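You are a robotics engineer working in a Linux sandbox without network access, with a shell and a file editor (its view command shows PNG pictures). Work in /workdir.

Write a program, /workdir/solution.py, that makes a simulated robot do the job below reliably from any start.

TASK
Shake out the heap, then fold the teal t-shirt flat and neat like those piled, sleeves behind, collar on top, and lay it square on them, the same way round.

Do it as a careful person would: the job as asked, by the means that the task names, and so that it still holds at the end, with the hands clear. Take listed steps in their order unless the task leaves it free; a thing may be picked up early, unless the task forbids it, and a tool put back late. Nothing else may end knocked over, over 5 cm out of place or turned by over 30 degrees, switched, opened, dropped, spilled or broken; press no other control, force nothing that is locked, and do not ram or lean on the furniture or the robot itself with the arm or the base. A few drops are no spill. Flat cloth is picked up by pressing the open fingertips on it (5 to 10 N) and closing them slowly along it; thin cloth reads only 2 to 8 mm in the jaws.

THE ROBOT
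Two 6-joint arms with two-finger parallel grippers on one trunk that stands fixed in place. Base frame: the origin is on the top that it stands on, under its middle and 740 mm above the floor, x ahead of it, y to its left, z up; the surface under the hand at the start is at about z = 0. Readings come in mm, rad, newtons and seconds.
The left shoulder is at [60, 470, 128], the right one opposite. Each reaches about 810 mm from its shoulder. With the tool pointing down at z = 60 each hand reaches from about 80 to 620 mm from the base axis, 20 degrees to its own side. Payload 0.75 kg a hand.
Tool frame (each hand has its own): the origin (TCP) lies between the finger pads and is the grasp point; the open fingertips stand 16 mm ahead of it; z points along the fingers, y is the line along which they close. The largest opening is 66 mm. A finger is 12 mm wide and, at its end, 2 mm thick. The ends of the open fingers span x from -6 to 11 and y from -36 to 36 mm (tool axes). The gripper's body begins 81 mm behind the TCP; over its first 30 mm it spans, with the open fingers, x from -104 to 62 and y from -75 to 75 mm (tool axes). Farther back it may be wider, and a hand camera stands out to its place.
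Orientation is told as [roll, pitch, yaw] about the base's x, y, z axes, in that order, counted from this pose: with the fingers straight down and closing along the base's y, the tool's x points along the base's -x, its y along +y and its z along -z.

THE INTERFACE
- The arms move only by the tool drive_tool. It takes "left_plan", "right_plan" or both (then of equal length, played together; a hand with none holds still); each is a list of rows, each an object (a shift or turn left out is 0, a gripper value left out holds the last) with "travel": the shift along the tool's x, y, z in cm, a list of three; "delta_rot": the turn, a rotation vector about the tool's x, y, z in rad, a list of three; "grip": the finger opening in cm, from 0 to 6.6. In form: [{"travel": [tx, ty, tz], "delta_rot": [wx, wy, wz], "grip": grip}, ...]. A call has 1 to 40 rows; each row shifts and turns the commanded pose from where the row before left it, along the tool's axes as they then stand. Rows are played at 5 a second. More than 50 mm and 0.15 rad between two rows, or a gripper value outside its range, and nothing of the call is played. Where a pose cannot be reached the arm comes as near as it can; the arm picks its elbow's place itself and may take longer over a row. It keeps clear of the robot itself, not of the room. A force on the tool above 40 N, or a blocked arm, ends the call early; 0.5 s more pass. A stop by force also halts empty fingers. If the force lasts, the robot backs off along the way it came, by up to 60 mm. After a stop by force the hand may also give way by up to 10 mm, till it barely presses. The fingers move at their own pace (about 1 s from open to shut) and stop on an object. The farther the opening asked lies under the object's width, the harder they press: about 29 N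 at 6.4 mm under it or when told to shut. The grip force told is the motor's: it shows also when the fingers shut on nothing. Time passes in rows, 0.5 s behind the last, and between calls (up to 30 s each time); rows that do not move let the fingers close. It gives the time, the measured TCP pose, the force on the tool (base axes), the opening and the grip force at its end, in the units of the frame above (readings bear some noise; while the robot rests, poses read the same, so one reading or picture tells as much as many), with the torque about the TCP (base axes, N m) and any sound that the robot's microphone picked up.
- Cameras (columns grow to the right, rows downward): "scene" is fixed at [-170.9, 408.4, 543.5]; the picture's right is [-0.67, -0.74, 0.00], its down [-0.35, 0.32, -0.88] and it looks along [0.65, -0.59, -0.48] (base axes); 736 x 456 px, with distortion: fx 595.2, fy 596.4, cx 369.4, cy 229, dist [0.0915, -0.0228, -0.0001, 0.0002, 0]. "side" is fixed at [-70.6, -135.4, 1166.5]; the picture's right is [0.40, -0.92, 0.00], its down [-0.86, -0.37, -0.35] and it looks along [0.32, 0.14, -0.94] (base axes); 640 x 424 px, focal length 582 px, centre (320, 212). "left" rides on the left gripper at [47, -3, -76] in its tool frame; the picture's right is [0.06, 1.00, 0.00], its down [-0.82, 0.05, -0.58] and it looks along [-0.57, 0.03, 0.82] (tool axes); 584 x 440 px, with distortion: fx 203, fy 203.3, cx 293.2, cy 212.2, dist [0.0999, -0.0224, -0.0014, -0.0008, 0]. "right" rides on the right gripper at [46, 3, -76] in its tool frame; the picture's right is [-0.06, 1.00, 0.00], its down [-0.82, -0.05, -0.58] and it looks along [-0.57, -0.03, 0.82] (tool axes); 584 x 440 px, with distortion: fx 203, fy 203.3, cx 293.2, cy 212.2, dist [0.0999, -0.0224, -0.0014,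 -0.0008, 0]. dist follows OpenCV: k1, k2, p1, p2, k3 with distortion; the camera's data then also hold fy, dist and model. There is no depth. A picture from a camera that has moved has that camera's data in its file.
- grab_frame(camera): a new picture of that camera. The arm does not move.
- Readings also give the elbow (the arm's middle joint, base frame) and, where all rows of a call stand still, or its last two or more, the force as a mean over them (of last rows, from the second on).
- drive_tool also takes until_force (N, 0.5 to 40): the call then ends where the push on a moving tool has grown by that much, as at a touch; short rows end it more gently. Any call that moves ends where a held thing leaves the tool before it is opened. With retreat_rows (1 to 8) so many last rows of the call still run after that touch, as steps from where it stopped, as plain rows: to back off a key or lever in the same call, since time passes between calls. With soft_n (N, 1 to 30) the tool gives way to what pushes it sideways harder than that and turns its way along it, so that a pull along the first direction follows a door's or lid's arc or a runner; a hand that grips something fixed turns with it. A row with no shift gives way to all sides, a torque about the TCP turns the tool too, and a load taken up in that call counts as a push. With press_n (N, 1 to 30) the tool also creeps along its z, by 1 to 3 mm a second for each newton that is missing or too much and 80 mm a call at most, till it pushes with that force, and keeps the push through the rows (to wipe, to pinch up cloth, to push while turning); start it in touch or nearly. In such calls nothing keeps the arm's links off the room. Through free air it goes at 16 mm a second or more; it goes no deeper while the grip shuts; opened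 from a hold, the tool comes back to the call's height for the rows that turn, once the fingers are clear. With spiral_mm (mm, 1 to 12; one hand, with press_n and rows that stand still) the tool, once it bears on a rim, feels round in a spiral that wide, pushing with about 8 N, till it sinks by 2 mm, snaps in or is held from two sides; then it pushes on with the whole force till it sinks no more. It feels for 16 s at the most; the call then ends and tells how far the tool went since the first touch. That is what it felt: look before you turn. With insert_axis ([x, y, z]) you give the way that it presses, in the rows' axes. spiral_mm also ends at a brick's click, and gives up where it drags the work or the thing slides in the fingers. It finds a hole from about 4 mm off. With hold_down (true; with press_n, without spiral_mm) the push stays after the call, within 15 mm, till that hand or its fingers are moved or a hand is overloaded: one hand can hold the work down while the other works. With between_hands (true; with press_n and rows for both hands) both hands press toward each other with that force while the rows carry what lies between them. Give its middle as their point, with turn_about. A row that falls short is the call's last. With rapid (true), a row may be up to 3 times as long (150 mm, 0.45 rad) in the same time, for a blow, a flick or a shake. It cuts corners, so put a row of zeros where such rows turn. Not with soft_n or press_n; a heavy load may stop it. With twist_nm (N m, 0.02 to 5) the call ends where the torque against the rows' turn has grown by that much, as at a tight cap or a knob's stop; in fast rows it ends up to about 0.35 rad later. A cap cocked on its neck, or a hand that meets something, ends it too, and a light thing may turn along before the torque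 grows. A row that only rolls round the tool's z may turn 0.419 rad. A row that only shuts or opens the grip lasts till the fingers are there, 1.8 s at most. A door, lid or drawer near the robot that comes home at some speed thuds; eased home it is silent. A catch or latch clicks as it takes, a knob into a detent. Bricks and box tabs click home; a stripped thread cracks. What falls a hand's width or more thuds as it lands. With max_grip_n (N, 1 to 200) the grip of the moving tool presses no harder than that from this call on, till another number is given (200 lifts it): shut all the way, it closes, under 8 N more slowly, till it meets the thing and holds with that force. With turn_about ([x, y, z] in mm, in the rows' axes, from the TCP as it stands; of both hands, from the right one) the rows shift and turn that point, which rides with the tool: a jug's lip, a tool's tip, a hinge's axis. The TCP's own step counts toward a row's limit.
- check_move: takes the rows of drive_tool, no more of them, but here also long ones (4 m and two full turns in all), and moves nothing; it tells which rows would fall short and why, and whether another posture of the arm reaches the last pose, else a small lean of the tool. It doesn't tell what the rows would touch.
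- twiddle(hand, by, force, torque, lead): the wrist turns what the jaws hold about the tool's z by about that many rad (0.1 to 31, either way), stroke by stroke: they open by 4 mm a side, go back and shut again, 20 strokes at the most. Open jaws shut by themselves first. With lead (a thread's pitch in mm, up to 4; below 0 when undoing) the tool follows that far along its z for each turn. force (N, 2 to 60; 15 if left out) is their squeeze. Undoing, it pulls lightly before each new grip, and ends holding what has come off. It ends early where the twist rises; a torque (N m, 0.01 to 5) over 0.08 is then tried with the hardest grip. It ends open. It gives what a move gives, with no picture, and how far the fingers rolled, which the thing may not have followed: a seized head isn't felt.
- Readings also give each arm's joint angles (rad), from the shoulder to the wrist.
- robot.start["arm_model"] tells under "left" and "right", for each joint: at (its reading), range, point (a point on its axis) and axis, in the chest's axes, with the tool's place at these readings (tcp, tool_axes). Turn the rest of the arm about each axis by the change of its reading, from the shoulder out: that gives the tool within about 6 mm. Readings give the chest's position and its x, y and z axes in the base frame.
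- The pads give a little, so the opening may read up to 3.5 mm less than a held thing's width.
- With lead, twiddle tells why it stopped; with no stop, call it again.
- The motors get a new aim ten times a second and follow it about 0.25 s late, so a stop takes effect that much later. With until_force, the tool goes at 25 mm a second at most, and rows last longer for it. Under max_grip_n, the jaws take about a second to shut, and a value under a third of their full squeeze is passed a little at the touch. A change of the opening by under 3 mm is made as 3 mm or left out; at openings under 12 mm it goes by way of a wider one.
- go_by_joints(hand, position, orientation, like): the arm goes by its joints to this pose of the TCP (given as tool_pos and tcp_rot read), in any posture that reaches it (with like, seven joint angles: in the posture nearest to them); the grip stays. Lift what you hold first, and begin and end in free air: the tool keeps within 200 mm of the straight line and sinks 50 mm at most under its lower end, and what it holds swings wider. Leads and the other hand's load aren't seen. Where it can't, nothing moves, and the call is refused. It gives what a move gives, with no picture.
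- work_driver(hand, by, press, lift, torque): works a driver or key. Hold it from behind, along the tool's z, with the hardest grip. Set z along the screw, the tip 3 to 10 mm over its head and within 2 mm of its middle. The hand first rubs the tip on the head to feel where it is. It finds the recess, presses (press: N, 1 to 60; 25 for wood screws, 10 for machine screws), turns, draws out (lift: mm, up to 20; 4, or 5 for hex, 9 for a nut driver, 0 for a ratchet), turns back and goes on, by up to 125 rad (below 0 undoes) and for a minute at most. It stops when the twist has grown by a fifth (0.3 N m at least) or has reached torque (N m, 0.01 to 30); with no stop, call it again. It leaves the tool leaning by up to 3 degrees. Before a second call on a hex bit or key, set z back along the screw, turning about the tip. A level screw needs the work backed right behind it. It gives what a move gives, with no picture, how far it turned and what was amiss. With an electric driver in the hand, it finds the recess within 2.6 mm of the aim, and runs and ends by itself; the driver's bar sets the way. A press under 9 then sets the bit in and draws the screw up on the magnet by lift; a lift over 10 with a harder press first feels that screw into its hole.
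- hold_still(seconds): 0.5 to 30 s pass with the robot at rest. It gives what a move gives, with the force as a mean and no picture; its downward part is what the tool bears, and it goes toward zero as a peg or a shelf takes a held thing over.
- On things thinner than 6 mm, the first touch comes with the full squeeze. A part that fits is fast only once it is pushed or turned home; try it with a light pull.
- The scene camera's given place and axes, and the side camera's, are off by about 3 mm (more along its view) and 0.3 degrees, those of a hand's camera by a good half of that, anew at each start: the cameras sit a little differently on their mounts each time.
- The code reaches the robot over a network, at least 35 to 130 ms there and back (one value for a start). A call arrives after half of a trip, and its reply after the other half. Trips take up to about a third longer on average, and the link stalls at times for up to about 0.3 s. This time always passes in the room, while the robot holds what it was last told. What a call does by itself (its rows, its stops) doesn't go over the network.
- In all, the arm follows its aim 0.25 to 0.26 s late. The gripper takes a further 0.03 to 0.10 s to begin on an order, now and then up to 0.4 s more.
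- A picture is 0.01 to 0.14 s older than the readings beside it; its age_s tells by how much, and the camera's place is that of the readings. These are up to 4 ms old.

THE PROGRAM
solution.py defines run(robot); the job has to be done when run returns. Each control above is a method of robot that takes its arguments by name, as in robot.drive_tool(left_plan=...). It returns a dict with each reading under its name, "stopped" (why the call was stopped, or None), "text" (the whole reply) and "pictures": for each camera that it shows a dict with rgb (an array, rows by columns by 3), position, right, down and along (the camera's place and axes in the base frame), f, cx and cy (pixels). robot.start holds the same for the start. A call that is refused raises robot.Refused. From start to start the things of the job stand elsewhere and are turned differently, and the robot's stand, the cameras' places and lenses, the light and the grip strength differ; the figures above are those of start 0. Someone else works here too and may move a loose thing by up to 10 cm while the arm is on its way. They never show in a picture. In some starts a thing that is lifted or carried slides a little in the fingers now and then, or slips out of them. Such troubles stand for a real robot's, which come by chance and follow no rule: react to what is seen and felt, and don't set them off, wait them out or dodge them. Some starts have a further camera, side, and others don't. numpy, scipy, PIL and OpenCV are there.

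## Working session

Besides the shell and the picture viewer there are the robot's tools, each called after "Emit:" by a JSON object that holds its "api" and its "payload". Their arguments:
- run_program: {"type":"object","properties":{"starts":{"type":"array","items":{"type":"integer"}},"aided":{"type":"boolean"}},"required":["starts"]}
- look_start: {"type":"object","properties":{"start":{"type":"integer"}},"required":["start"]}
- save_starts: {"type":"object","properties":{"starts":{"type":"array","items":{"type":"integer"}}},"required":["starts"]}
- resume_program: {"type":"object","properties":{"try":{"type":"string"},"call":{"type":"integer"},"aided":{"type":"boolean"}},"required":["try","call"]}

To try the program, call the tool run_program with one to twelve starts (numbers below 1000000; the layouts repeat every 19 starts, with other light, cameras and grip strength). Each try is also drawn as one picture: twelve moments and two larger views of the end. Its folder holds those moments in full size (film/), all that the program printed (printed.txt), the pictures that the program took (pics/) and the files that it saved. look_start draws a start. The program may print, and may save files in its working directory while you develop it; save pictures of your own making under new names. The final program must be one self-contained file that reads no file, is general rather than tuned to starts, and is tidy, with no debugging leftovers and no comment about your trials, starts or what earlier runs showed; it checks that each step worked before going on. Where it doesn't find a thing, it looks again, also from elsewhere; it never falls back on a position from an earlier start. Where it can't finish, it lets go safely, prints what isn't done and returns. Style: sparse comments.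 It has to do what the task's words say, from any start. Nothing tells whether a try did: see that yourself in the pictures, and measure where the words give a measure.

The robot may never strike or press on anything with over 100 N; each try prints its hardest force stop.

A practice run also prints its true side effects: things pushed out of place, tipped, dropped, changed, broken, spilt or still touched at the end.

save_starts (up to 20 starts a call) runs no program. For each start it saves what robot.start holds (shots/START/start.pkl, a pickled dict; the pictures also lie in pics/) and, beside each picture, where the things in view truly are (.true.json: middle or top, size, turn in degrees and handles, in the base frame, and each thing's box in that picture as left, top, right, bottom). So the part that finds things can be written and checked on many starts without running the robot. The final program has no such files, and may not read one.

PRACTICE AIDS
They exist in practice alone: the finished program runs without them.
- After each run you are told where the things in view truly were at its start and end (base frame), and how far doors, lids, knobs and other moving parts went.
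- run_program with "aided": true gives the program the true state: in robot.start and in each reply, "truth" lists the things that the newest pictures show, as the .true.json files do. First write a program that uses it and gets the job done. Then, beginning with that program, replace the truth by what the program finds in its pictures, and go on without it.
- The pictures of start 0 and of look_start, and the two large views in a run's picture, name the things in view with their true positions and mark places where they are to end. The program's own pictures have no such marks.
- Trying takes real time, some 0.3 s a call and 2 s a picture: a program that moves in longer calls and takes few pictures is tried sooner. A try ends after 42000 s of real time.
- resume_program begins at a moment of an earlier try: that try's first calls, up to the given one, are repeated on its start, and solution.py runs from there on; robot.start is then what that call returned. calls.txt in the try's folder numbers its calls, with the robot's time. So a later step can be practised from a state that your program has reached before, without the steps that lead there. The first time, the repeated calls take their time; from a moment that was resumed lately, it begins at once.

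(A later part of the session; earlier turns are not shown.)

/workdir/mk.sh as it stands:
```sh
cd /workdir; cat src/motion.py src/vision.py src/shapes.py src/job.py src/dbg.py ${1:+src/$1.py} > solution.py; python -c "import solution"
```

```bash
cd /workdir && cat src/job.py
```

```text
class Job:
    def __init__(self, robot):
        self.mover = Mover(robot)
        self.go = self.mover.go
        self.arms = self.left, self.right = self.mover.arms
        self.eyes = Eyes(self.mover)
        self.pile = self.sight = self.station = None
        self.twist = {}

    # Looking

    def survey(self):
        views = self.eyes.calibrate()
        views += self.find_pile(views)
        self.table = depth_inside(table_top(views))
        self.sight = Sight(views, 4.0, self.pile)
        self.plan_station()

    def arm_for(self, *points):
        """The arm that reaches all these points most easily."""
        return min(self.arms, key=lambda arm: max(self.effort(arm, point) for point in points))

    def effort(self, arm, point):
        """Grows from zero where a point on the table is far, behind the mast or close to the arm's base."""
        distance = arm.distance(point)
        past_mast = abs(perp(heading(arm.azimuth(point))) @ arm.shoulder[:2])
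        behind = max(95 - past_mast, 0) * (distance > arm.distance((0, 0)) - 100)
        return 0.05 * abs(distance - 400) + max(distance - 590, 0) + 4 * behind + 2 * max(160 - distance, 0)

    def find_pile(self, views):
        """Find the pile among the flowers in views, else look round for it. Returns the further views."""
        taken = []
        for spot in [None, (450, 200), (450, -250), (-100, 280), (-100, -280), (350, 520), (350, -520)]:
            if spot:
                views = self.eyes.look(spot, [self.arm_for(spot)])
                taken += views
            guesses = []
            for guess in (place for view in views for place in flowers(view, 42.0)):
                if all(norm(guess - other) > 70 for other in guesses):
                    guesses.append(guess)
            for guess in sorted(guesses, key=lambda guess: fit_pile(views, at(guess, 42.0))[1])[:2]:
                close = self.view_closely(guess)
                taken += close
                flower = locate_flower(close, at(guess, 42.0))
                if flower is not None:
                    pile, cost = fit_pile(close, flower)
                    if cost < 22 and 190 < pile.length < 260 and 150 < pile.width < 215:
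                        self.pile = pile
                        return taken
        raise Setback("the pile is not found")

    def view_closely(self, centre):
        arm = self.arm_for(centre)
        other = self.right if arm is self.left else self.left
        if norm(other.tip[:2] - centre) < 400:
            self.rest([other])
        return [view for back, swing in ((130, 0.3), (20, -0.25))
                for view in self.eyes.look(centre, [arm], 290.0, back, swing)]

    def pile_moved(self, sight):
        return area(sight.wood & morph(self.pile.footprint(), cv2.MORPH_ERODE, 14)) > 500

    def observe(self, centre=None, height=3.0):
        """Look at the shirt until all of its outline has been seen."""
        if centre is None:
            centre = self.sight.points.mean(0) if len(self.sight.points) else self.station.place((200, 0))
        views = []
        for back, swing in ((200, 0.0), (260, 0.4), (170, -0.3)):
            views += self.eyes.look(centre, back=back, swing=swing)
            self.sight = Sight(views, height, self.pile)
            if self.pile_moved(self.sight):
                self.find_pile(views)
                self.plan_station()
                self.sight = Sight(views, height, self.pile)
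            if len(self.sight.points):
                centre = self.sight.points.mean(0)
                rim = (self.sight.depth < -6) & (self.sight.depth > -16) & (self.table > 0) & self.open_top()
                if area(morph(rim & ~self.sight.seen, cv2.MORPH_OPEN, 2)) < 150:
                    break
        if not len(self.sight.points):
            raise Setback("the shirt is not seen")
        return self.sight

    def open_top(self):
        """The map without the pile and the robot's feet."""
        taken = self.pile.footprint() | near((0, 0), 54)
        for arm in self.arms:
            x, y = arm.shoulder[:2]
            taken |= near((x, y), 105) | (abs(MAP_X - x + 140) < 110) & (abs(MAP_Y - y) < 55)
        return ~taken

    def plan_station(self):
        """Choose where the shirt is to be spread: clear of all things, and within reach for every fold."""
        free = depth_inside(self.open_top())
        body = np.r_[SHIRT_OUTLINE[::2], HALF_SHIRT, HALF_SHIRT * [1, -1], grid((60, 360), (-100, 100), (5, 4))]
        may_overhang = np.maximum(body[:, 0] - 365, 0) * 0.9
        hems = grid((-20, 240), (-250, 250), (34, 51))
        best = -np.inf
        for angle in np.radians(np.arange(-65, 66, 5)):
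            turned = Frame((0, 0), angle)

            def spans(arm, coords):
                return np.linalg.norm(hems + turned.place(coords) - arm.shoulder[:2], axis=1)

            points = hems[:, None] + turned.place(body)
            edge = sample(self.table, points)
            score = np.minimum(np.minimum((edge + may_overhang).min(1), sample(free, points).min(1)), 25)
            score += 0.12 * np.minimum(edge.min(1), 10) - 4 * abs(angle)
            for arm in self.arms:
                side = arm.side
                score -= 0.08 * np.maximum(spans(arm, (424, 143 * side)) - arm.reach(440), 0)
                score -= 0.08 * np.maximum(spans(arm, (250, 150 * side)) - 600, 0)
                score -= 0.30 * np.maximum(spans(arm, (0, 80 * side)) - 590, 0)
                score -= 0.40 * np.maximum(150 - spans(arm, (330, 230 * side)), 0)
                sleeve = [np.maximum(spans(a, (330, 230 * side)), spans(a, (330, -40 * side))) for a in self.arms]
                score -= 0.10 * np.maximum(np.minimum(*sleeve) - 590, 0)
            if score.max() > best:
                best, self.station = score.max(), Frame(hems[score.argmax()], angle)

    # Handling

    def rest(self, arms):
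        self.go({arm: [dict(tip=at(arm.tip, max(arm.tip[2], 140)))] for arm in arms})
        self.go({arm: arm.route(at(arm.shoulder + [210, 0, 0], 300), yaw=0.0, lean=UPRIGHT) for arm in arms})

    def floor_at(self, place):
        inside = abs(self.pile.coords(place)) < (self.pile.length / 2 + 10, self.pile.width / 2 + 10)
        return self.pile.height if inside.all() else 0.0

    def pinch(self, grasps):
        """Press the open fingers on the cloth and shut them. A grasp is place, yaw, lean and opening."""
        idle = [arm for arm in self.arms if arm not in grasps]
        self.go({**{arm: arm.route(at(place, self.floor_at(place) + 135), yaw=yaw, lean=lean, grip=opening) + [{}]
                    for arm, (place, yaw, lean, opening) in grasps.items()},
                 **{arm: arm.route(at(arm.shoulder + [200, -30 * arm.side, 0], 320), yaw=0.0, lean=UPRIGHT)
                    for arm in idle}})
        now = Sight(self.eyes.glance(list(grasps)), 4.0)
        if area(now.wood & (self.sight.depth > 12)) > 1000:
            raise Setback("the shirt has been moved")
        self.go({arm: [dict(tip=arm.tip - [0, 0, 95], speed=170)] for arm in grasps})
        self.mover.settle(grasps)
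        press, sink = {}, {}
        for arm, (place, yaw, lean, opening) in grasps.items():
            if norm(arm.true_tip()[:2] - place) > 30:
                raise Setback("a hand does not get to its place")
            axes = arm.axes_for(at(place, 0), yaw, lean)
            sink[arm] = opening / 2 * abs(axes[2, 1])
            depth = np.clip(12 * (arm.distance(place) / 550)**2, 5, 15)
            press[arm] = at(place, self.floor_at(place) + 3 - depth + 6 * abs(axes[2, 0]) + sink[arm])
        self.go({arm: [dict(tip=press[arm], speed=80)] for arm in grasps})
        for _ in range(2):
            light = [arm for arm in grasps if arm.force[2] < 8]
            if light:
                self.go({arm: [dict(tip=arm.tip - [0, 0, 3])] for arm in light})
        self.go({arm: [dict(grip=0, tip=arm.tip - [0, 0, sink[arm] + 1], rows=5), dict(rows=2)] for arm in grasps})
        self.check_hold(grasps)

    def check_hold(self, arms):
        if not all(arm.holds() for arm in arms):
            raise Setback("a hand has no cloth")

    def release(self, ways, sweep=25.0, rise=8.0):
        """Open a little and draw each hand off along its way, which flattens the edge that it held."""
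        self.go({arm: [dict(grip=28), dict(tip=arm.tip + at(way * sweep, rise), speed=90),
                       dict(tip=arm.tip + at(way * sweep, 110))] for arm, way in ways.items()})

    def take_pair(self, grasps):
        """Pinch with both hands; returns the frame between them, whose left is the left hand."""
        a, b = (grasps[arm][0] for arm in self.arms)
        bar = Frame((a + b) / 2, self.station.angle + wrap(bearing(perp(b - a)) - self.station.angle))
        self.pinch(grasps)
        self.twist = {arm: round((arm.yaw - bar.angle - np.pi / 2) / np.pi) * np.pi + np.pi / 2 for arm in self.arms}
        return bar

    def abreast(self, frame, half, points, inward=0.5, forward=0.0, toe=0.0):
        """Paths for both hands, side by side across frame, through points of distance and height."""
        return {arm: [dict(tip=at(frame.place((s, arm.side * half)), z),
                           yaw=frame.angle + self.twist[arm] - arm.side * toe,
                           lean=forward * frame.along - arm.side * inward * frame.across) for s, z in points]
                for arm in self.arms}

    def swing_to(self, bar, half, goal, goal_half, heights):
        """Paths that turn and carry the line between the hands from bar to goal."""
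        count = 1 + int(abs(goal.angle - bar.angle) / 0.4)
        legs = [self.abreast(Frame(bar.origin + t * (goal.origin - bar.origin), bar.angle + t * (goal.angle - bar.angle)),
                             half + t * (goal_half - half), [(0, np.interp(t, (0, 1), heights))])
                for t in np.arange(1, count + 1) / count]
        return chain(*legs)

    def shake_out(self, bar, half, height):
        """Lift the held cloth to the station, stretch it and shake it."""
        held = norm(self.left.tip - self.right.tip) / 2
        middle = Frame(self.station.place((210, 0)), self.station.angle)
        lift = self.abreast(bar, held, [(0, 150)], 0.3)
        self.go(chain(lift, self.swing_to(bar, held, middle, min(half, max(held, 125)), (220, height))))
        self.go(self.abreast(middle, half, [(0, height)]), speed=120)
        self.check_hold(self.arms)
        beats = [(55, height - 20), (-55, height - 20), (55, height - 20), (0, height)]
        self.go(self.abreast(middle, half, beats), speed=600, rapid=True)
        self.check_hold(self.arms)

    def pair_cost(self, a, b):
        """How hard it is to pinch a with the left hand and b with the right."""
        crossing = abs(wrap(bearing(a - b) - np.pi / 2))
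        return self.effort(self.left, a) + self.effort(self.right, b) + 400 * max(crossing - 1.75, 0) + 10 * crossing

    def pinchable(self, point):
        return sample(self.table, point) > 5 and min(norm(point) - 85, *(arm.distance(point) - 125 for arm in self.arms)) > 0

    # Spreading

    def spread(self):
        """Take the cloth by its two farthest ends, shake it and lay its lower part out."""
        points = self.sight.points[(sample(self.table, self.sight.points) > 12)]
        ends = [extreme(points, heading(angle), 3) for angle in np.arange(0, 2 * np.pi, np.pi / 18)]
        ends = [end for end in ends if self.pinchable(end)]
        pairs = [(a, b) for a in ends for b in ends if norm(a - b) > 130]
        if not pairs:
            return self.pull_out()
        a, b = max(pairs, key=lambda pair: norm(pair[0] - pair[1]) - 0.3 * self.pair_cost(*pair))
        if self.pair_cost(a, b) > 220:
            return self.pull_out()
        line = unit(a - b)
        spin = wrap(self.station.angle - bearing(perp(-line)))
        bar = self.take_pair({arm: (end - arm.side * 5 * line, arm.yaw_closing(perp(line), end, -spin / 2),
                                    -arm.side * 0.3 * line, 45) for arm, end in zip(self.arms, (a, b))})
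        half = max(185.0, min(norm(a - b) / 2, 225))
        self.shake_out(bar, half, 400)
        self.go(self.abreast(self.station, half, [(280, 345), (262, 270), (175, 170), (90, 100), (50, 62)]))
        self.go({arm: [dict(grip=45), dict(tip=arm.tip + [0, 0, 90])] for arm in self.arms})

    def pull_out(self):
        """With one hand, draw the cloth by an end to where both hands reach it."""
        points = self.sight.points[::7]
        points = points[(sample(self.sight.depth, points) < 14) & [self.pinchable(point) for point in points]]
        if not len(points):
            raise Setback("the shirt is out of reach")
        middle = self.sight.points.mean(0)
        end = max(points, key=lambda p: norm(p - middle) - 2 * self.effort(self.arm_for(p), p))
        arm = self.arm_for(end)
        self.pinch({arm: (end, arm.yaw_closing(perp(end - middle), end), UPRIGHT, 50)})
        self.lay_from(arm)

    def lay_from(self, arm):
        """Lay the cloth that hangs from one hand in a line across the station."""
        line = [at(self.station.place((170, v * arm.side)), z) for v, z in ((-130, 470), (-110, 370), (20, 190), (130, 65))]
        self.go({arm: [dict(tip=at(arm.tip, max(arm.tip[2], 250)))]})
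        self.go({arm: arm.route(line[0], yaw=arm.azimuth(line[0]), lean=UPRIGHT) + [dict(tip=tip) for tip in line[1:]]})
        self.go({arm: [dict(grip=45), dict(tip=arm.tip + [0, 0, 90])]})

    def find_hem(self):
        """The likeliest two hem corners for the left and right hand, each with the way into the cloth."""
        corners = [corner for corner in sharp_corners(self.sight) if self.pinchable(corner[0])]
        best, hem = 0.62, None
        for a, _ in corners:
            for b, _ in corners:
                if 230 < norm(a - b) < 345:
                    inward = perp(unit(b - a))
                    pair = [(a, unit(inward + unit(b - a))), (b, unit(inward + unit(a - b)))]
                    pair = min(pair, pair[::-1], key=lambda pair: self.pair_cost(pair[0][0], pair[1][0]))
                    score = hem_likeness(self.sight, a, b) - max(self.pair_cost(pair[0][0], pair[1][0]) - 150, 0) / 300
                    if score > best:
                        best, hem = score, pair
        return hem

    def take_hem(self, hem):
        spin = wrap(self.station.angle - bearing(perp(hem[1][0] - hem[0][0])))
        return self.take_pair({arm: (corner + 8 * way, arm.yaw_closing(way, corner, -spin / 2), UPRIGHT, 45)
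                               for arm, (corner, way) in zip(self.arms, hem)})

    def lay_flat(self, hem):
        """Take the hem's corners, shake the shirt and lay it out at the station, collar away from the robot."""
        half, station = 143.0, self.station
        self.shake_out(self.take_hem(hem), half, 485)
        far = 424
        while any(arm.distance(station.place((far, half * arm.side))) > arm.reach(445) for arm in self.arms):
            far -= 5
        self.go(chain(self.abreast(station, half, [(far, 445), (min(far, 394), 380), (min(far, 324), 290)]),
                      self.abreast(station, half, [(178, 150)], 0.45, 0.3, 0.2),
                      self.abreast(station, half, [(66, 60), (22, 24), (12, 15)], 0.42, 0.42, 0.7)))
        self.check_hold(self.arms)
        self.release({arm: unit(arm.side * station.across - station.along) for arm in self.arms}, 25, 18)

    def change_hands(self, hem):
        """Set the hem down lengthwise and take it with the hands exchanged, which turns the shirt over."""
        raise Setback("face up")

    def shirt_frame(self):
        """Where the shirt lies if it is spread flat, else None."""
        middle = self.sight.points.mean(0)
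        guesses = [Frame(middle - 215 * heading(angle), angle) for angle in self.station.angle + np.array([-0.3, 0, 0.3])]
        frame, _ = fit_outline(self.sight.depth, SHIRT_OUTLINE, guesses)
        outline = frame.place(SHIRT_OUTLINE)
        slack = np.where(abs(SHIRT_OUTLINE[:, 1]) > 165, 32, 20) + np.clip(10 - sample(self.table, outline), 0, 50)
        missing = -sample(self.sight.depth, outline) > slack
        return frame if missing.sum() < 2 else None

    # Folding

    def fold_over(self, start, end, arc, drop):
        """Pinch the cloth's edge at start and lay it over on end."""
        arm, way = self.arm_for(start, end), unit(end - start)
        self.pinch({arm: (start, arm.yaw_closing(way, (start + end) / 2), UPRIGHT, 45)})
        self.go({arm: [dict(tip=at(start + (end - start) * (1 - np.cos(np.pi * t)) / 2,
                                   4 + drop * t + arc * np.sin(np.pi * t * 0.9999)**0.8), lean=-0.5 * t * way)
                       for t in np.arange(1, 7) / 6]}, speed=160)
        self.check_hold([arm])
        self.release({arm: way})

    def refit(self, frame, folded):
        """Look again and follow the shirt by the parts of its outline that are not folded."""
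        sight = self.observe(frame.place((220, 0)), 3.0 + 2 * len(folded))
        lateral = SHIRT_OUTLINE[:, 1]
        keep = np.all([side * lateral < 70 for side in folded], axis=0)
        frame = fit_outline(sight.depth, SHIRT_OUTLINE[keep], [frame])[0]
        return frame, frame.coords(sight.points)

    def fold_sides(self, frame):
        """Fold both sides with their sleeves on to the back; returns the frame of the strip."""
        half = self.pile.width / 2 + 3
        coords = frame.coords(self.sight.points)
        folded = []
        for side in (1, -1):
            folded.append(side)
            upper = coords[(coords[:, 0] > 240) & (sample(self.table, frame.place(coords)) > 8)]
            tip = extreme(upper, (0.15, side)) - (0, 8 * side)
            if tip[1] * side < 170:
                raise Setback("a sleeve is not spread")
            end = (tip[0] + 4, side * (2 * half + 14) - tip[1])
            self.fold_over(frame.place(tip), frame.place(end), 95, 10 + 4 * len(folded))
            frame, coords = self.refit(frame, folded)
            corner = extreme(coords[coords[:, 0] < 130], (-0.4, side))
            if corner[1] * side > half + 16:
                start = corner + (9, -8 * side)
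                end = (14, side * (2 * half + 6) - start[1])
                self.fold_over(frame.place(start), frame.place(end), 0.4 * abs(end[1] - start[1]), 12)
                frame, coords = self.refit(frame, folded)
            if (coords[:, 1] * side).max() > half + 30:
                raise Setback("a side is not folded")
        low, high = (frame.place((s, borders(coords, s - 50, s + 50).mean())) for s in (80, 330))
        strip = Frame(low, bearing(high - low))
        hem = borders(strip.coords(self.sight.points)[:, ::-1], -70, 70)[0]
        return Frame(strip.place((hem, 0)), strip.angle)

    def fold_half(self, strip):
        """Fold the hem up to the collar; returns the packet's frame, from the middle of its fold to the collar."""
        coords = strip.coords(self.sight.points)
        edges = borders(coords, 15, 50)
        grips = {arm: edges[int(arm.side > 0)] - 24 * arm.side for arm in self.arms}
        spots = {arm: strip.place((borders(coords[:, ::-1], v - 9, v + 9)[0] + 4, v)) for arm, v in grips.items()}
        self.take_pair({arm: (spot, arm.yaw_closing(strip.along, spot), -0.5 * arm.side * strip.across, 44)
                        for arm, spot in spots.items()})
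        half = (grips[self.left] - grips[self.right]) / 2
        collar = SHIRT_LENGTH - 20
        while collar > 300 and (sample(self.table, strip.place((collar, 0))) < 25 or
                                any(arm.distance(strip.place((collar - 48, half * arm.side))) > 650 for arm in self.arms)):
            collar -= 5
        top = collar - 242
        self.go(self.abreast(strip, half, [(10 + 0.2 * top, 75), (0.6 * top, 140), (top, 165)]), speed=170)
        self.check_hold(self.arms)
        coords = strip.coords(Sight(self.eyes.glance(self.arms), 4.0, self.pile).points)
        coords = coords[(abs(coords[:, 1]) < 130) & (coords[:, 0] > collar - 120)]
        if len(coords) > 500 and abs(coords[:, 0].max() - collar) < 45:
            collar = np.mean([extreme(coords[coords[:, 1] * side > 20], (1, 0))[0] + 2 for side in (1, -1)])
            strip = Frame(strip.place((0, np.clip(borders(coords, collar - 85, collar - 35).mean(), -20, 20))), strip.angle)
        end = collar - (2 * (self.pile.length + 4) - 428) - 20
        self.go(chain(self.abreast(strip, half, [(end - 115, 155), (end - 50, 100)], 0.5, -0.15),
                      self.abreast(strip, half, [(end - 12, 50), (end, 28)], 0.5, -0.3)), speed=170)
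        self.check_hold(self.arms)
        self.release({arm: strip.along for arm in self.arms})
        coords = strip.coords(self.observe(strip.place((collar - 110, 0)), 12.0).points)
        fold = borders(coords[:, ::-1], -50, 50)[0]
        low, high = (strip.place((fold + s, borders(coords, fold + s - 25, fold + s + 25).mean())) for s in (40, 150))
        angle = (bearing(high - low) + strip.angle) / 2
        return Frame(low - 40 * heading(angle), angle)

    def stack(self, packet):
        """Lift the packet by its fold and lay it face up on the pile."""
        pile = self.pile
        end = pile.length / 2 - 18
        spot = packet.place((4, 0))
        arm = self.arm_for(spot, pile.place((end, 0)), pile.place((-end, 0)))
        drift = arm.azimuth(pile.place((end, 0))) - arm.azimuth(spot)
        spin = drift + wrap(pile.angle - packet.angle - drift)
        self.pinch({arm: (spot, arm.yaw_closing(packet.along, spot, (drift - spin) / 2), UPRIGHT, 48)})
        self.go({arm: [dict(tip=at(packet.place((s, 0)), z)) for s, z in self.lift]}, speed=150)
        self.check_hold([arm])
        yaw = arm.yaw + spin
        lean = next((k for k in (-0.6, -0.3, 0.0, 0.3, 0.6) if self.mover.clearance(
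            {arm: (at(pile.place((end + 25, 0)), pile.height + 16), tool_axes(yaw, k * pile.along))}) > 15), 0.8)
        path = [(at(pile.place((end + s, 0)), pile.height + z), k * lean * pile.along) for s, z, k in self.descent]
        self.go({arm: arm.route(path[0][0], yaw=yaw) + [dict(rows=3)]}, speed=150)
        self.check_hold([arm])
        self.go({arm: [dict(tip=tip, lean=lean) for tip, lean in path[1:]]}, speed=120)
        self.check_hold([arm])
        self.release({arm: pile.along}, 30)

    lift = [(25, 80), (80, 160), (130, 300)]
    descent = [(-235, 258, 0), (-215, 218, 0), (-165, 138, 0), (-85, 68, 0.5), (-30, 30, 1), (0, 16, 1)]

    def recover(self):
        """After a setback, put down what is still held and get the hands up."""
        holding = [arm for arm in self.arms if arm.holds() and arm.tip[2] > 120]
        free = [arm for arm in self.arms if arm not in holding]
        if free:
            self.go({arm: [dict(grip=40), dict(tip=at(arm.tip, max(arm.tip[2], 140)))] for arm in free})
        if len(holding) == 1:
            self.rest(free)
            self.lay_from(holding[0])
        elif holding:
            self.go({arm: [dict(tip=at(arm.tip, 70)), dict(grip=45), dict(tip=at(arm.tip, 160))] for arm in holding})

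    def advance(self):
        """Look at the shirt and do what comes next. True once it lies folded on the pile."""
        self.observe()
        frame, hem = self.shirt_frame(), self.find_hem()
        if frame and area(self.sight.white & self.sight.cloth) < 1000:
            self.stack(self.fold_half(self.fold_sides(frame)))
            self.view_closely(self.pile.origin)
            return True
        if frame and hem:
            self.change_hands(hem)
        elif hem:
            self.lay_flat(hem)
        else:
            self.spread()
        return False


def chain(*paths):
    return {arm: [step for path in paths for step in path[arm]] for arm in paths[0]}


def run(robot):
    job = Job(robot)
    job.survey()
    for _ in range(ROUNDS):
        try:
            if job.advance():
                break
        except Setback as setback:
            print(setback)
            job.recover()
            if str(setback) == "face up":
                break
    job.rest(job.arms)


ROUNDS = 4
```

```bash
cd /workdir && ./mk.sh && ls runs | tail -5 && ls
```

```text
009_start11
010_start11
011_start11
012_start11
013_start11
cls.py
crop.py
lay.py
lay2.py
lay3.py
lay4.py
mk.sh
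mont.py
old
ort.py
pics
piles.pkl
reg.py
reg2.py
reg3.py
runs
shots
solution.py
src
stack.py
start0
tables.pkl
util.py
v
```

Emit:
{"api": "run_program", "payload": {"starts": [0,1,2,5,10,11,12,14]}}

```text
start 0: the program ran to its end; ended at 146 s after 94 calls; force stops 0; side effects: none; picture: runs/015_start0/film.png
truly, at the start (base frame, mm): teal t-shirt middle [247.0, 31.0, 32.0], its own corners (two of the hem, then the upper outer ends) [[301.0, -27.0, 1.0], [249.0, 23.0, 1.0], [292.0, 132.0, 1.0], [223.0, -60.0, 1.0]], the middle of its top edge [212.0, 110.0, 5.0], 21% lying open; folded teal t-shirt middle [506.0, 256.0, 31.0], turned 69.0 degrees; folded teal t-shirt middle [508.0, 253.0, 10.0], turned 67.0 degrees
truly, at the end (base frame, mm): teal t-shirt middle [297.0, 2.0, 20.0], its own corners (two of the hem, then the upper outer ends) [[190.0, -89.0, 2.0], [413.0, 95.0, 1.0], [459.0, 158.0, 1.0], [114.0, -98.0, 12.0]], the middle of its top edge [262.0, 43.0, 2.0], 29% lying open; folded teal t-shirt middle [506.0, 256.0, 31.0], turned 70.0 degrees; folded teal t-shirt middle [508.0, 253.0, 10.0], turned 67.0 degrees
a hand has no cloth
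an arm would touch the robot
an arm would touch the robot
an arm would touch the robot

start 1: the program ran to its end; ended at 165 s after 103 calls; force stops 0; side effects: none; picture: runs/015_start1/film.png
truly, at the start (base frame, mm): teal t-shirt middle [254.0, -69.0, 32.0], its own corners (two of the hem, then the upper outer ends) [[315.0, -119.0, 1.0], [256.0, -76.0, 1.0], [284.0, 37.0, 1.0], [242.0, -163.0, 1.0]], the middle of its top edge [207.0, 4.0, 5.0], 20% lying open; folded teal t-shirt middle [520.0, 136.0, 31.0], turned 43.0 degrees; folded teal t-shirt middle [521.0, 134.0, 10.0], turned 41.0 degrees
truly, at the end (base frame, mm): teal t-shirt middle [264.0, -46.0, 17.0], its own corners (two of the hem, then the upper outer ends) [[60.0, -135.0, 2.0], [205.0, -29.0, 2.0], [470.0, 55.0, 26.0], [175.0, -119.0, 6.0]], the middle of its top edge [380.0, 0.0, 2.0], 30% lying open
an arm would touch the robot
an arm would touch the robot
an arm would touch the robot
an arm would touch the robot

start 2: the program ran to its end; ended at 161 s after 100 calls; force stops 1, the hardest at 50 N; side effects: none; picture: runs/015_start2/film.png
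truly, at the start (base frame, mm): teal t-shirt middle [236.0, -39.0, 32.0], its own corners (two of the hem, then the upper outer ends) [[309.0, -70.0, 1.0], [241.0, -46.0, 1.0], [236.0, 71.0, 1.0], [251.0, -133.0, 1.0]], the middle of its top edge [171.0, 18.0, 5.0], 21% lying open; folded teal t-shirt middle [473.0, 191.0, 31.0], turned 47.0 degrees; folded teal t-shirt middle [471.0, 187.0, 10.0], turned 45.0 degrees
truly, at the end (base frame, mm): teal t-shirt middle [256.0, -125.0, 21.0], its own corners (two of the hem, then the upper outer ends) [[217.0, -228.0, 38.0], [367.0, 6.0, 16.0], [377.0, 15.0, 13.0], [168.0, -262.0, 11.0]], the middle of its top edge [241.0, -141.0, 2.0], 29% lying open; folded teal t-shirt middle [473.0, 191.0, 31.0], turned 47.0 degrees
an arm would touch the robot
an arm would touch the robot
stopped in row 1 (right hand): the force on the tool passed its limit at 50 N (the readings are from after the stop)

start 5: the program ran to its end; ended at 172 s after 112 calls; force stops 0; side effects: none; picture: runs/015_start5/film.png
truly, at the start (base frame, mm): teal t-shirt middle [288.0, -16.0, 32.0], its own corners (two of the hem, then the upper outer ends) [[359.0, 21.0, 1.0], [296.0, -16.0, 1.0], [203.0, 54.0, 1.0], [369.0, -64.0, 1.0]], the middle of its top edge [202.0, -29.0, 5.0], 21% lying open; folded teal t-shirt middle [273.0, 273.0, 31.0], turned 104.0 degrees; folded teal t-shirt middle [274.0, 264.0, 10.0], turned 102.0 degrees
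truly, at the end (base frame, mm): teal t-shirt middle [272.0, -233.0, 21.0], its own corners (two of the hem, then the upper outer ends) [[242.0, -315.0, 2.0], [263.0, -184.0, 2.0], [257.0, -57.0, 16.0], [235.0, -355.0, 30.0]], the middle of its top edge [206.0, -168.0, 2.0], 33% lying open; folded teal t-shirt middle [273.0, 273.0, 31.0], turned 104.0 degrees; folded teal t-shirt middle [274.0, 264.0, 10.0], turned 102.0 degrees
no smooth way for the arm
no smooth way for the arm
no smooth way for the arm
no smooth way for the arm

start 10: the program ran to its end; ended at 172 s after 119 calls; force stops 0; side effects: none; picture: runs/015_start10/film.png
truly, at the start (base frame, mm): teal t-shirt middle [248.0, 14.0, 32.0], its own corners (two of the hem, then the upper outer ends) [[325.0, -2.0, 1.0], [253.0, 8.0, 1.0], [225.0, 122.0, 1.0], [282.0, -74.0, 1.0]], the middle of its top edge [172.0, 57.0, 5.0], 20% lying open; folded teal t-shirt middle [359.0, 337.0, 31.0], turned 98.0 degrees; folded teal t-shirt middle [359.0, 329.0, 10.0], turned 95.0 degrees
truly, at the end (base frame, mm): teal t-shirt middle [244.0, -228.0, 21.0], its own corners (two of the hem, then the upper outer ends) [[238.0, -326.0, 4.0], [306.0, -54.0, 2.0], [269.0, -52.0, 7.0], [250.0, -387.0, 5.0]], the middle of its top edge [256.0, -246.0, 5.0], 27% lying open
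no smooth way for the arm
no smooth way for the arm
a hand has no cloth
a hand has no cloth

start 11: the program ran to its end; ended at 205 s after 131 calls; force stops 0; side effects: none; picture: runs/015_start11/film.png
truly, at the start (base frame, mm): teal t-shirt middle [275.0, 33.0, 32.0], its own corners (two of the hem, then the upper outer ends) [[353.0, 46.0, 1.0], [282.0, 30.0, 1.0], [216.0, 127.0, 1.0], [337.0, -38.0, 1.0]], the middle of its top edge [189.0, 48.0, 5.0], 20% lying open; folded teal t-shirt middle [368.0, 384.0, 31.0], turned 110.0 degrees; folded teal t-shirt middle [370.0, 380.0, 10.0], turned 108.0 degrees
truly, at the end (base frame, mm): teal t-shirt middle [237.0, -254.0, 21.0], its own corners (two of the hem, then the upper outer ends) [[254.0, -329.0, 10.0], [293.0, -45.0, 5.0], [258.0, -89.0, 5.0], [243.0, -382.0, 1.0]], the middle of its top edge [256.0, -333.0, 2.0], 26% lying open; folded teal t-shirt middle [368.0, 384.0, 31.0], turned 110.0 degrees; folded teal t-shirt middle [370.0, 380.0, 10.0], turned 108.0 degrees
no smooth way for the arm
no smooth way for the arm
no smooth way for the arm
no smooth way for the arm

start 12: the program ran to its end; ended at 124 s after 89 calls; force stops 3, the hardest at 68 N; side effects: none; picture: runs/015_start12/film.png
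truly, at the start (base frame, mm): teal t-shirt middle [279.0, -36.0, 32.0], its own corners (two of the hem, then the upper outer ends) [[350.0, 0.0, 1.0], [287.0, -36.0, 1.0], [194.0, 35.0, 1.0], [360.0, -84.0, 1.0]], the middle of its top edge [193.0, -49.0, 5.0], 21% lying open; folded teal t-shirt middle [249.0, 295.0, 31.0], turned 73.0 degrees; folded teal t-shirt middle [251.0, 291.0, 10.0], turned 70.0 degrees
truly, at the end (base frame, mm): teal t-shirt middle [233.0, -114.0, 22.0], its own corners (two of the hem, then the upper outer ends) [[249.0, -151.0, 4.0], [287.0, -22.0, 2.0], [218.0, -61.0, 6.0], [204.0, -317.0, 12.0]], the middle of its top edge [152.0, -94.0, 21.0], 30% lying open; folded teal t-shirt middle [249.0, 295.0, 31.0], turned 73.0 degrees; folded teal t-shirt middle [251.0, 291.0, 10.0], turned 70.0 degrees
stopped in row 8 (left hand): the held thing left the tool
stopped in row 1 (right hand): the force on the tool passed its limit at 68 N (the readings are from after the stop)
stopped in row 3 (right hand): the force on the tool passed its limit at 50 N (the readings are from after the stop)
stopped in row 3 (right hand): the force on the tool passed its limit at 48 N (the readings are from after the stop)

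start 14: the program ran to its end; ended at 195 s after 129 calls; force stops 0; side effects: none; picture: runs/015_start14/film.png
truly, at the start (base frame, mm): teal t-shirt middle [254.0, 26.0, 32.0], its own corners (two of the hem, then the upper outer ends) [[333.0, 31.0, 1.0], [261.0, 22.0, 1.0], [204.0, 124.0, 1.0], [310.0, -51.0, 1.0]], the middle of its top edge [170.0, 47.0, 5.0], 21% lying open; folded teal t-shirt middle [344.0, 372.0, 31.0], turned 74.0 degrees; folded teal t-shirt middle [346.0, 369.0, 10.0], turned 71.0 degrees
truly, at the end (base frame, mm): teal t-shirt middle [251.0, -220.0, 24.0], its own corners (two of the hem, then the upper outer ends) [[268.0, -327.0, 2.0], [282.0, -42.0, 21.0], [279.0, -33.0, 9.0], [185.0, -357.0, 20.0]], the middle of its top edge [274.0, -240.0, 2.0], 22% lying open; folded teal t-shirt middle [344.0, 372.0, 31.0], turned 74.0 degrees; folded teal t-shirt middle [346.0, 369.0, 10.0], turned 71.0 degrees
no smooth way for the arm
no smooth way for the arm
a hand has no cloth
a hand has no cloth
```

```bash
cd /workdir && ls runs | tail -20 && ls runs/015_start0 && cat runs/015_start0/log.txt | cut -c1-260
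```

```text
006_start14
006_start4
006_start8
007_start11
007_start14
007_start29
008_start11
009_start11
010_start11
011_start11
012_start11
013_start11
015_start0
015_start1
015_start10
015_start11
015_start12
015_start14
015_start2
015_start5
01_close.pkl
02_survey.pkl
03_look.pkl
04_look.pkl
05_look.pkl
06_look.pkl
calls.txt
film
film.png
log.txt
pics
printed.txt
solution.py
state.pkl
> survey call 0 []
  go 1 t3 real 2  | l [270. 500. 300.] e [ 1.  1. -2.] F [7. 0. 3.] o 65.9 | r [ 270. -500.  300.] e [-1. -1. -6.] F [ 1. -0. -7.] o 65.9
  go 4 t6 real 5  | l [300. 260. 230.] e [-1.  1.  1.] F [-8.  8. -6.] o 65.9 | r [ 300. -260.  230.] e [-1. -2. -1.] F [-7. -8. -7.] o 65.9
  go 7 t8 real 7  | l [250. 170. 190.] e [-0. -0.  4.] F [-0.  0.  4.] o 65.9 | r [ 250. -170.  190.] e [-0. -1.  4.] F [-1. -2.  1.] o 65.9
  go 10 t10 real 9  | l [330. 160. 210.] e [-1.  2. -1.] F [-7.  7. -4.] o 65.9 | r [ 330. -160.  210.] e [-2. -2.  1.] F [-7. -6. -5.] o 65.9
  go 13 t13 real 12  | l [150. 190. 190.] e [ 3. -1. -2.] F [  6. -11.   2.] o 65.9 | r [ 150. -190.  190.] e [ 3.  2. -1.] F [5. 9. 1.] o 65.9
  go 16 t16 real 15  | l [200. 160. 200.] e [ 1. -0. -1.] F [ 6. -7.  3.] o 65.9 | r [ 200. -160.  200.] e [ 1. -0. -1.] F [7. 8. 4.] o 65.9
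  go 19 t18 real 18  | l [300. 230. 340.] e [-2. -0. -2.] F [ -6.   5. -10.] o 65.9 | r [ 300. -230.  340.] e [-1. -1. -3.] F [-3. -2. -7.] o 65.9
  go 22 t21 real 21  | l [140. 300. 280.] e [ 2. -0.  1.] F [ 4. -5.  6.] o 65.9 | r [ 140. -300.  280.] e [2. 0. 1.] F [4. 5. 5.] o 65.9
  go 25 t25 real 24  | l [360. 400. 300.] e [-4.  0. -2.] F [-8.  2. -7.] o 65.9 | r [ 360. -400.  300.] e [-3. -1. -2.] F [-7. -2. -7.] o 65.9
> view_closely call 27 [[544.5 237.1]]
  reg 205(65,6.4) 99(61,6.8) 75(58,6.7) 127(59,7.0) 148(53,6.5) 157(62,6.5) 104(62,4.6) 142(57,1.8) 118(48,5.9) 112(51,4.0) 90(54,2.6) 91(51,6.2) 149(54,6.7) 118(51,6.5) 94(55,20.0) 35(54,8.5) 210(2,0.8) 106(3,1.5) 87(2,0.8) 145(3,1.2) 146(3,1.4) 165(5,2.9) 13
  go 28 t47 real 104  | l [463. 410. 290.] e [-1.  2. -3.] F [-12.  -0.  -9.] o 65.9
  reg 66(8,4.0)
  go 31 t50 real 107  | l [389. 194. 290.] e [-1. -1. -1.] F [ -8.  12. -11.] o 65.9
< view_closely 4 views
  dump 1 close calls 33
pile Pile([510.4 254.4],-21.9,220x192x35,fl [548.3 239.3]) station Frame([161.2 170. ],-50.0) (array([ 0.5, -0.2,  0.3, -1.6,  1.3,  3.2]), array([6.8, 1.4, 0.2])) (array([-0.2, -0.2,  0.3,  0.7, -0.5,  2.6]), array([-0.8,  1.4,  0.5]))
  dump 2 survey calls 33
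> observe call 33 []
  reg 120(4,2.2)
  go 34 t59 real 120  | l [173. 220. 360.] e [ 4. -2.  0.] F [ 4. -7.  7.] o 65.9 | r [ 183. -149.  360.] e [-1. -4. -1.] F [-4. -8. -8.] o 65.9
< observe Sight(29940,white 400)
  dump 3 look calls 37
> shirt_frame call 37 []
> find_hem call 37 []
> spread call 37 []
> pinch call 37 [{left:[[292.1 146.3], -1.88, [-0.1 -0.3], 45], right:[[219.3 -77.7], 1.26, [0.1 0.3], 45]}]
  reg 198(5,2.4) 195(1,0.2)
  go 38 t63 real 128  | l [292. 146. 135.] e [-3.  3.  1.] F [-5.  6.  1.] o 44.9 | r [219. -78. 135.] e [2. 4. 5.] F [-0.  1.  5.] o 44.9
  reg 41(1,0.8) 24(17,5.2)
  go 42 t65 real 132  | l [292. 146.  40.] e [-0. -1.  5.] F [ 1. -2.  5.] o 44.9 | r [219. -78.  40.] e [3. 4. 5.] F [0. 1. 5.] o 44.9
  go 43 t66 real 135  | l [292. 146.  -2.] e [ 2. -0.  5.] F [ 2. -1.  8.] o 45.2 | r [219. -78.  -2.] e [2. 1. 6.] F [ 2.  0. 14.] o 44.9
  go 44 t69 real 152  | l [292. 146.  -3.] e [-2. -0.  6.] F [-1.  1. 15.] o 0.0 | r [219. -78.  -3.] e [-9.  5.  7.] F [-4. -1. 12.] o 2.1
  SETBACK pinch a hand has no cloth
PRINT a hand has no cloth
> recover call 44 []
  go 45 t71 real 165  | l [292. 146. 140.] e [ -2.   5. -10.] F [-0. -0. -8.] o 40.0 | r [219. -78. 140.] e [-2. -3. -9.] F [ 0.  1. -7.] o 40.0
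> observe call 45 []
  go 46 t73 real 167  | l [172. 219. 360.] e [-0.  2. -6.] F [ 0. -0. -8.] o 65.9 | r [ 182. -151.  360.] e [-2. -1. -4.] F [ 0.  1. -7.] o 65.9
< observe Sight(29892,white 404)
  dump 4 look calls 49
> shirt_frame call 49 []
> find_hem call 49 []
> spread call 49 []
> pinch call 49 [{left:[[291.5 145. ], -1.90, [-0.1 -0.3], 45], right:[[216.8 -74.7], 1.24, [0.1 0.3], 45]}]
  reg 204(4,2.0) 196(1,0.3)
  go 50 t77 real 171  | l [292. 145. 135.] e [-4.  2. -0.] F [-6.  7. -1.] o 44.9 | r [217. -75. 135.] e [ 1. -0.  5.] F [0. 0. 6.] o 44.9
  reg 38(1,0.6) 27(15,3.9)
  go 54 t79 real 175  | l [292. 145.  40.] e [ 1. -1.  5.] F [ 0. -1.  5.] o 44.9 | r [217. -75.  40.] e [2. 1. 5.] F [0. 2. 5.] o 44.9
  go 55 t80 real 180  | l [292. 145.  -2.] e [ 0. -0.  5.] F [-2.  0.  9.] o 45.2 | r [217. -75.  -2.] e [2. 0. 6.] F [ 0.  0. 12.] o 44.9
  go 56 t83 real 200  | l [292. 145.  -3.] e [-4.  1.  6.] F [-4.  6. 15.] o 2.0 | r [217. -75.  -3.] e [-17.   7.   7.] F [-6.  1. 13.] o 1.8
  go 57 t86 real 230  | l [392.  89. 400.] e [ 3. -0. -9.] F [ 15. -10.  12.] o 1.7 | r [200. -71. 400.] e [-3. -3. -0.] F [ -2. -12. -14.] o 1.7
  go 58 t88 real 239  | l [438. 128. 400.] e [ 2. -1. -8.] F [ 18. -12.  16.] o 1.7 | r [ 154. -110.  400.] e [-4.  2. -2.] F [ 1. 12. 10.] o 1.7
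  go 59 t89 real 249  | l [438. 128. 400.] e [  4.  -1. -11.] F [10. -9.  7.] o 1.7 | r [ 154. -110.  400.] e [-4. -3. -2.] F [  0.  -7. -11.] o 1.7
  go 59 t89 real 249  | l [438. 128. 400.] e [  4.  -1. -11.] F [10. -9.  7.] o 1.7 | r [ 154. -110.  400.] e [-4. -3. -2.] F [  0.  -7. -11.] o 1.7
  SETBACK spread an arm would touch the robot
PRINT an arm would touch the robot
> recover call 59 []
  go 60 t93 real 276  | l [438. 128. 160.] e [ -3.   1. -18.] F [ 1. -1. -6.] o 44.9 | r [ 154. -110.  160.] e [ 0. -4. -7.] F [-0.  1. -6.] o 44.7
> observe call 60 []
  go 61 t95 real 281  | l [172. 218. 360.] e [-2.  2. -5.] F [ 1.  0. -8.] o 65.9 | r [ 182. -152.  360.] e [-3. -4. -1.] F [-3. -7. -9.] o 65.7
< observe Sight(56908,white 4640)
  dump 5 look calls 64
> shirt_frame call 64 []
> find_hem call 64 []
< find_hem [[[460.3  28. ], [-1.   0.2]], [[ 216.  -149.4], [0.2 1. ]]]
> lay_flat call 64 [[[[460.3  28. ], [-1.   0.2]], [[ 216.  -149.4], [0.2 1. ]]]]
> pinch call 64 [{left:[[452.4  29.3], -1.73, [0. 0.], 45], right:[[ 217.3 -141.5], -0.16, [0. 0.], 45]}]
  reg 132(5,2.6) 172(1,1.1)
  go 65 t101 real 287  | l [452.  29. 135.] e [-2.  1. -1.] F [-13.  15.  -4.] o 44.9 | r [ 217. -141.  135.] e [1. 4. 5.] F [-0.  1.  5.] o 44.7
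  reg 27(3,1.5) 35(5,1.8)
  go 69 t103 real 290  | l [452.  29.  40.] e [-0. -2.  4.] F [1. 0. 4.] o 44.9 | r [ 217. -141.   40.] e [2. 5. 6.] F [0. 2. 5.] o 44.7
  go 70 t104 real 297  | l [452.  29. -10.] e [ 1. -2. 15.] F [-12.  13.  11.] o 45.4 | r [ 217. -141.   -2.] e [1. 1. 7.] F [1. 3. 6.] o 44.7
  go 71 t105 real 307  | r [ 217. -141.   -5.] e [2. 3. 9.] F [-1.  1. 12.] o 44.2
  go 72 t108 real 343  | l [452.  29. -12.] e [-2. -8. 16.] F [ 2. -7. 15.] o 3.4 | r [ 217. -141.   -6.] e [ 3.  5. 10.] F [-1.  0. 12.] o 3.4
  go 73 t112 real 427  | l [406. 101. 485.] e [  0.  -5. -13.] F [-1. -2. -4.] o 3.2 | r [187. -83. 485.] e [-1. -1. -3.] F [ 2. 11. 12.] o 3.4
  go 74 t113 real 435  | l [406. 101. 485.] e [  0.  -5. -13.] F [-0. -2. -5.] o 3.2 | r [187. -83. 485.] e [-1. -1. -3.] F [2. 4. 2.] o 3.4
  go 75 t114 real 448  | l [406. 101. 485.] e [  1.  -9. -12.] F [ 2. -4. -2.] o 3.2 | r [187. -83. 485.] e [-3. -2. -6.] F [ 0. -1. -9.] o 3.4
  go 75 t114 real 448  | l [406. 101. 485.] e [  1.  -9. -12.] F [ 2. -4. -2.] o 3.2 | r [187. -83. 485.] e [-3. -2. -6.] F [ 0. -1. -9.] o 3.4
  SETBACK lay_flat an arm would touch the robot
PRINT an arm would touch the robot
> recover call 75 []
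  go 76 t119 real 503  | l [406. 101. 160.] e [ -0.   1. -14.] F [-2.  1. -8.] o 45.1 | r [187. -83. 160.] e [ 0. -4. -7.] F [ 0.  1. -7.] o 44.7
> observe call 76 []
  go 77 t122 real 506  | l [213. 177. 360.] e [ 0. -0. -6.] F [ 1. -0. -8.] o 65.9 | r [ 212. -178.  360.] e [-2. -5.  1.] F [ -4.  -6. -11.] o 65.7
< observe Sight(36048,white 0)
  dump 6 look calls 80
> shirt_frame call 80 []
> find_hem call 80 []
> spread call 80 []
> pinch call 80 [{left:[[457.9 138.6], 0.61, [-0.2 -0.2], 45], right:[[ 108.1 -106.6], 0.61, [0.2 0.2], 45]}]
  reg 141(4,2.3) 158(1,1.0)
  go 81 t127 real 513  | l [458. 139. 135.] e [-1.  2. -0.] F [-18.  13.  -6.] o 44.9 | r [ 108. -107.  135.] e [3. 2. 4.] F [-0.  1.  6.] o 44.7
  reg 46(2,0.5) 29(3,0.8)
  go 85 t129 real 516  | l [458. 139.  40.] e [ 1. -0.  5.] F [ 3. -2.  4.] o 44.9 | r [ 108. -107.   40.] e [3. 4. 5.] F [-0.  2.  5.] o 44.7
  go 86 t130 real 523  | l [458. 139.  -6.] e [-0. -6. 14.] F [ 4. -3. 14.] o 44.9 | r [ 108. -107.   -1.] e [2. 0. 5.] F [0. 2. 5.] o 44.7
  go 87 t131 real 533  | r [ 108. -107.   -4.] e [2. 1. 7.] F [-2. -3. 15.] o 43.7
  go 88 t134 real 567  | l [458. 139.  -7.] e [-3. -2.  8.] F [-10.   7.  10.] o 1.5 | r [ 108. -107.   -5.] e [1. 2. 8.] F [-1. -8. 16.] o 2.5
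  go 89 t136 real 588  | l [460. 146. 400.] e [  2.  -2. -15.] F [ 0. -0. -6.] o 1.5 | r [ 133. -128.  400.] e [-4. -4. -1.] F [  2.  -8. -10.] o 2.4
  go 90 t137 real 594  | l [464. 150. 400.] e [  1.  -2. -13.] F [-2.  1. -6.] o 1.5 | r [ 129. -131.  400.] e [-4. -1. -0.] F [ 1.  1. -1.] o 2.4
  go 91 t139 real 607  | l [464. 150. 400.] e [ 5. -2. -8.] F [14. -8. 10.] o 1.5 | r [ 129. -131.  400.] e [-6. -5. -2.] F [  1.  -6. -11.] o 2.4
  go 91 t139 real 607  | l [464. 150. 400.] e [ 5. -2. -8.] F [14. -8. 10.] o 1.5 | r [ 129. -131.  400.] e [-6. -5. -2.] F [  1.  -6. -11.] o 2.4
  SETBACK spread an arm would touch the robot
PRINT an arm would touch the robot
> recover call 91 []
  go 92 t142 real 641  | l [464. 150. 160.] e [ -1.   1. -11.] F [-5.  3. -6.] o 45.4 | r [ 129. -131.  160.] e [-2. -4. -7.] F [ 0.  0. -7.] o 44.9
  go 93 t143 real 643  | l [464. 150. 160.] e [ -1.   1. -10.] F [-7.  3. -7.] o 45.4 | r [ 129. -131.  160.] e [-2. -4. -7.] F [ 0.  1. -7.] o 44.9
  go 94 t146 real 646  | l [270. 470. 300.] e [ 1.  1. -1.] F [ 7. -0.  6.] o 45.4 | r [ 270. -470.  300.] e [-4. -1. -3.] F [-5.  0. -8.] o 44.9
```

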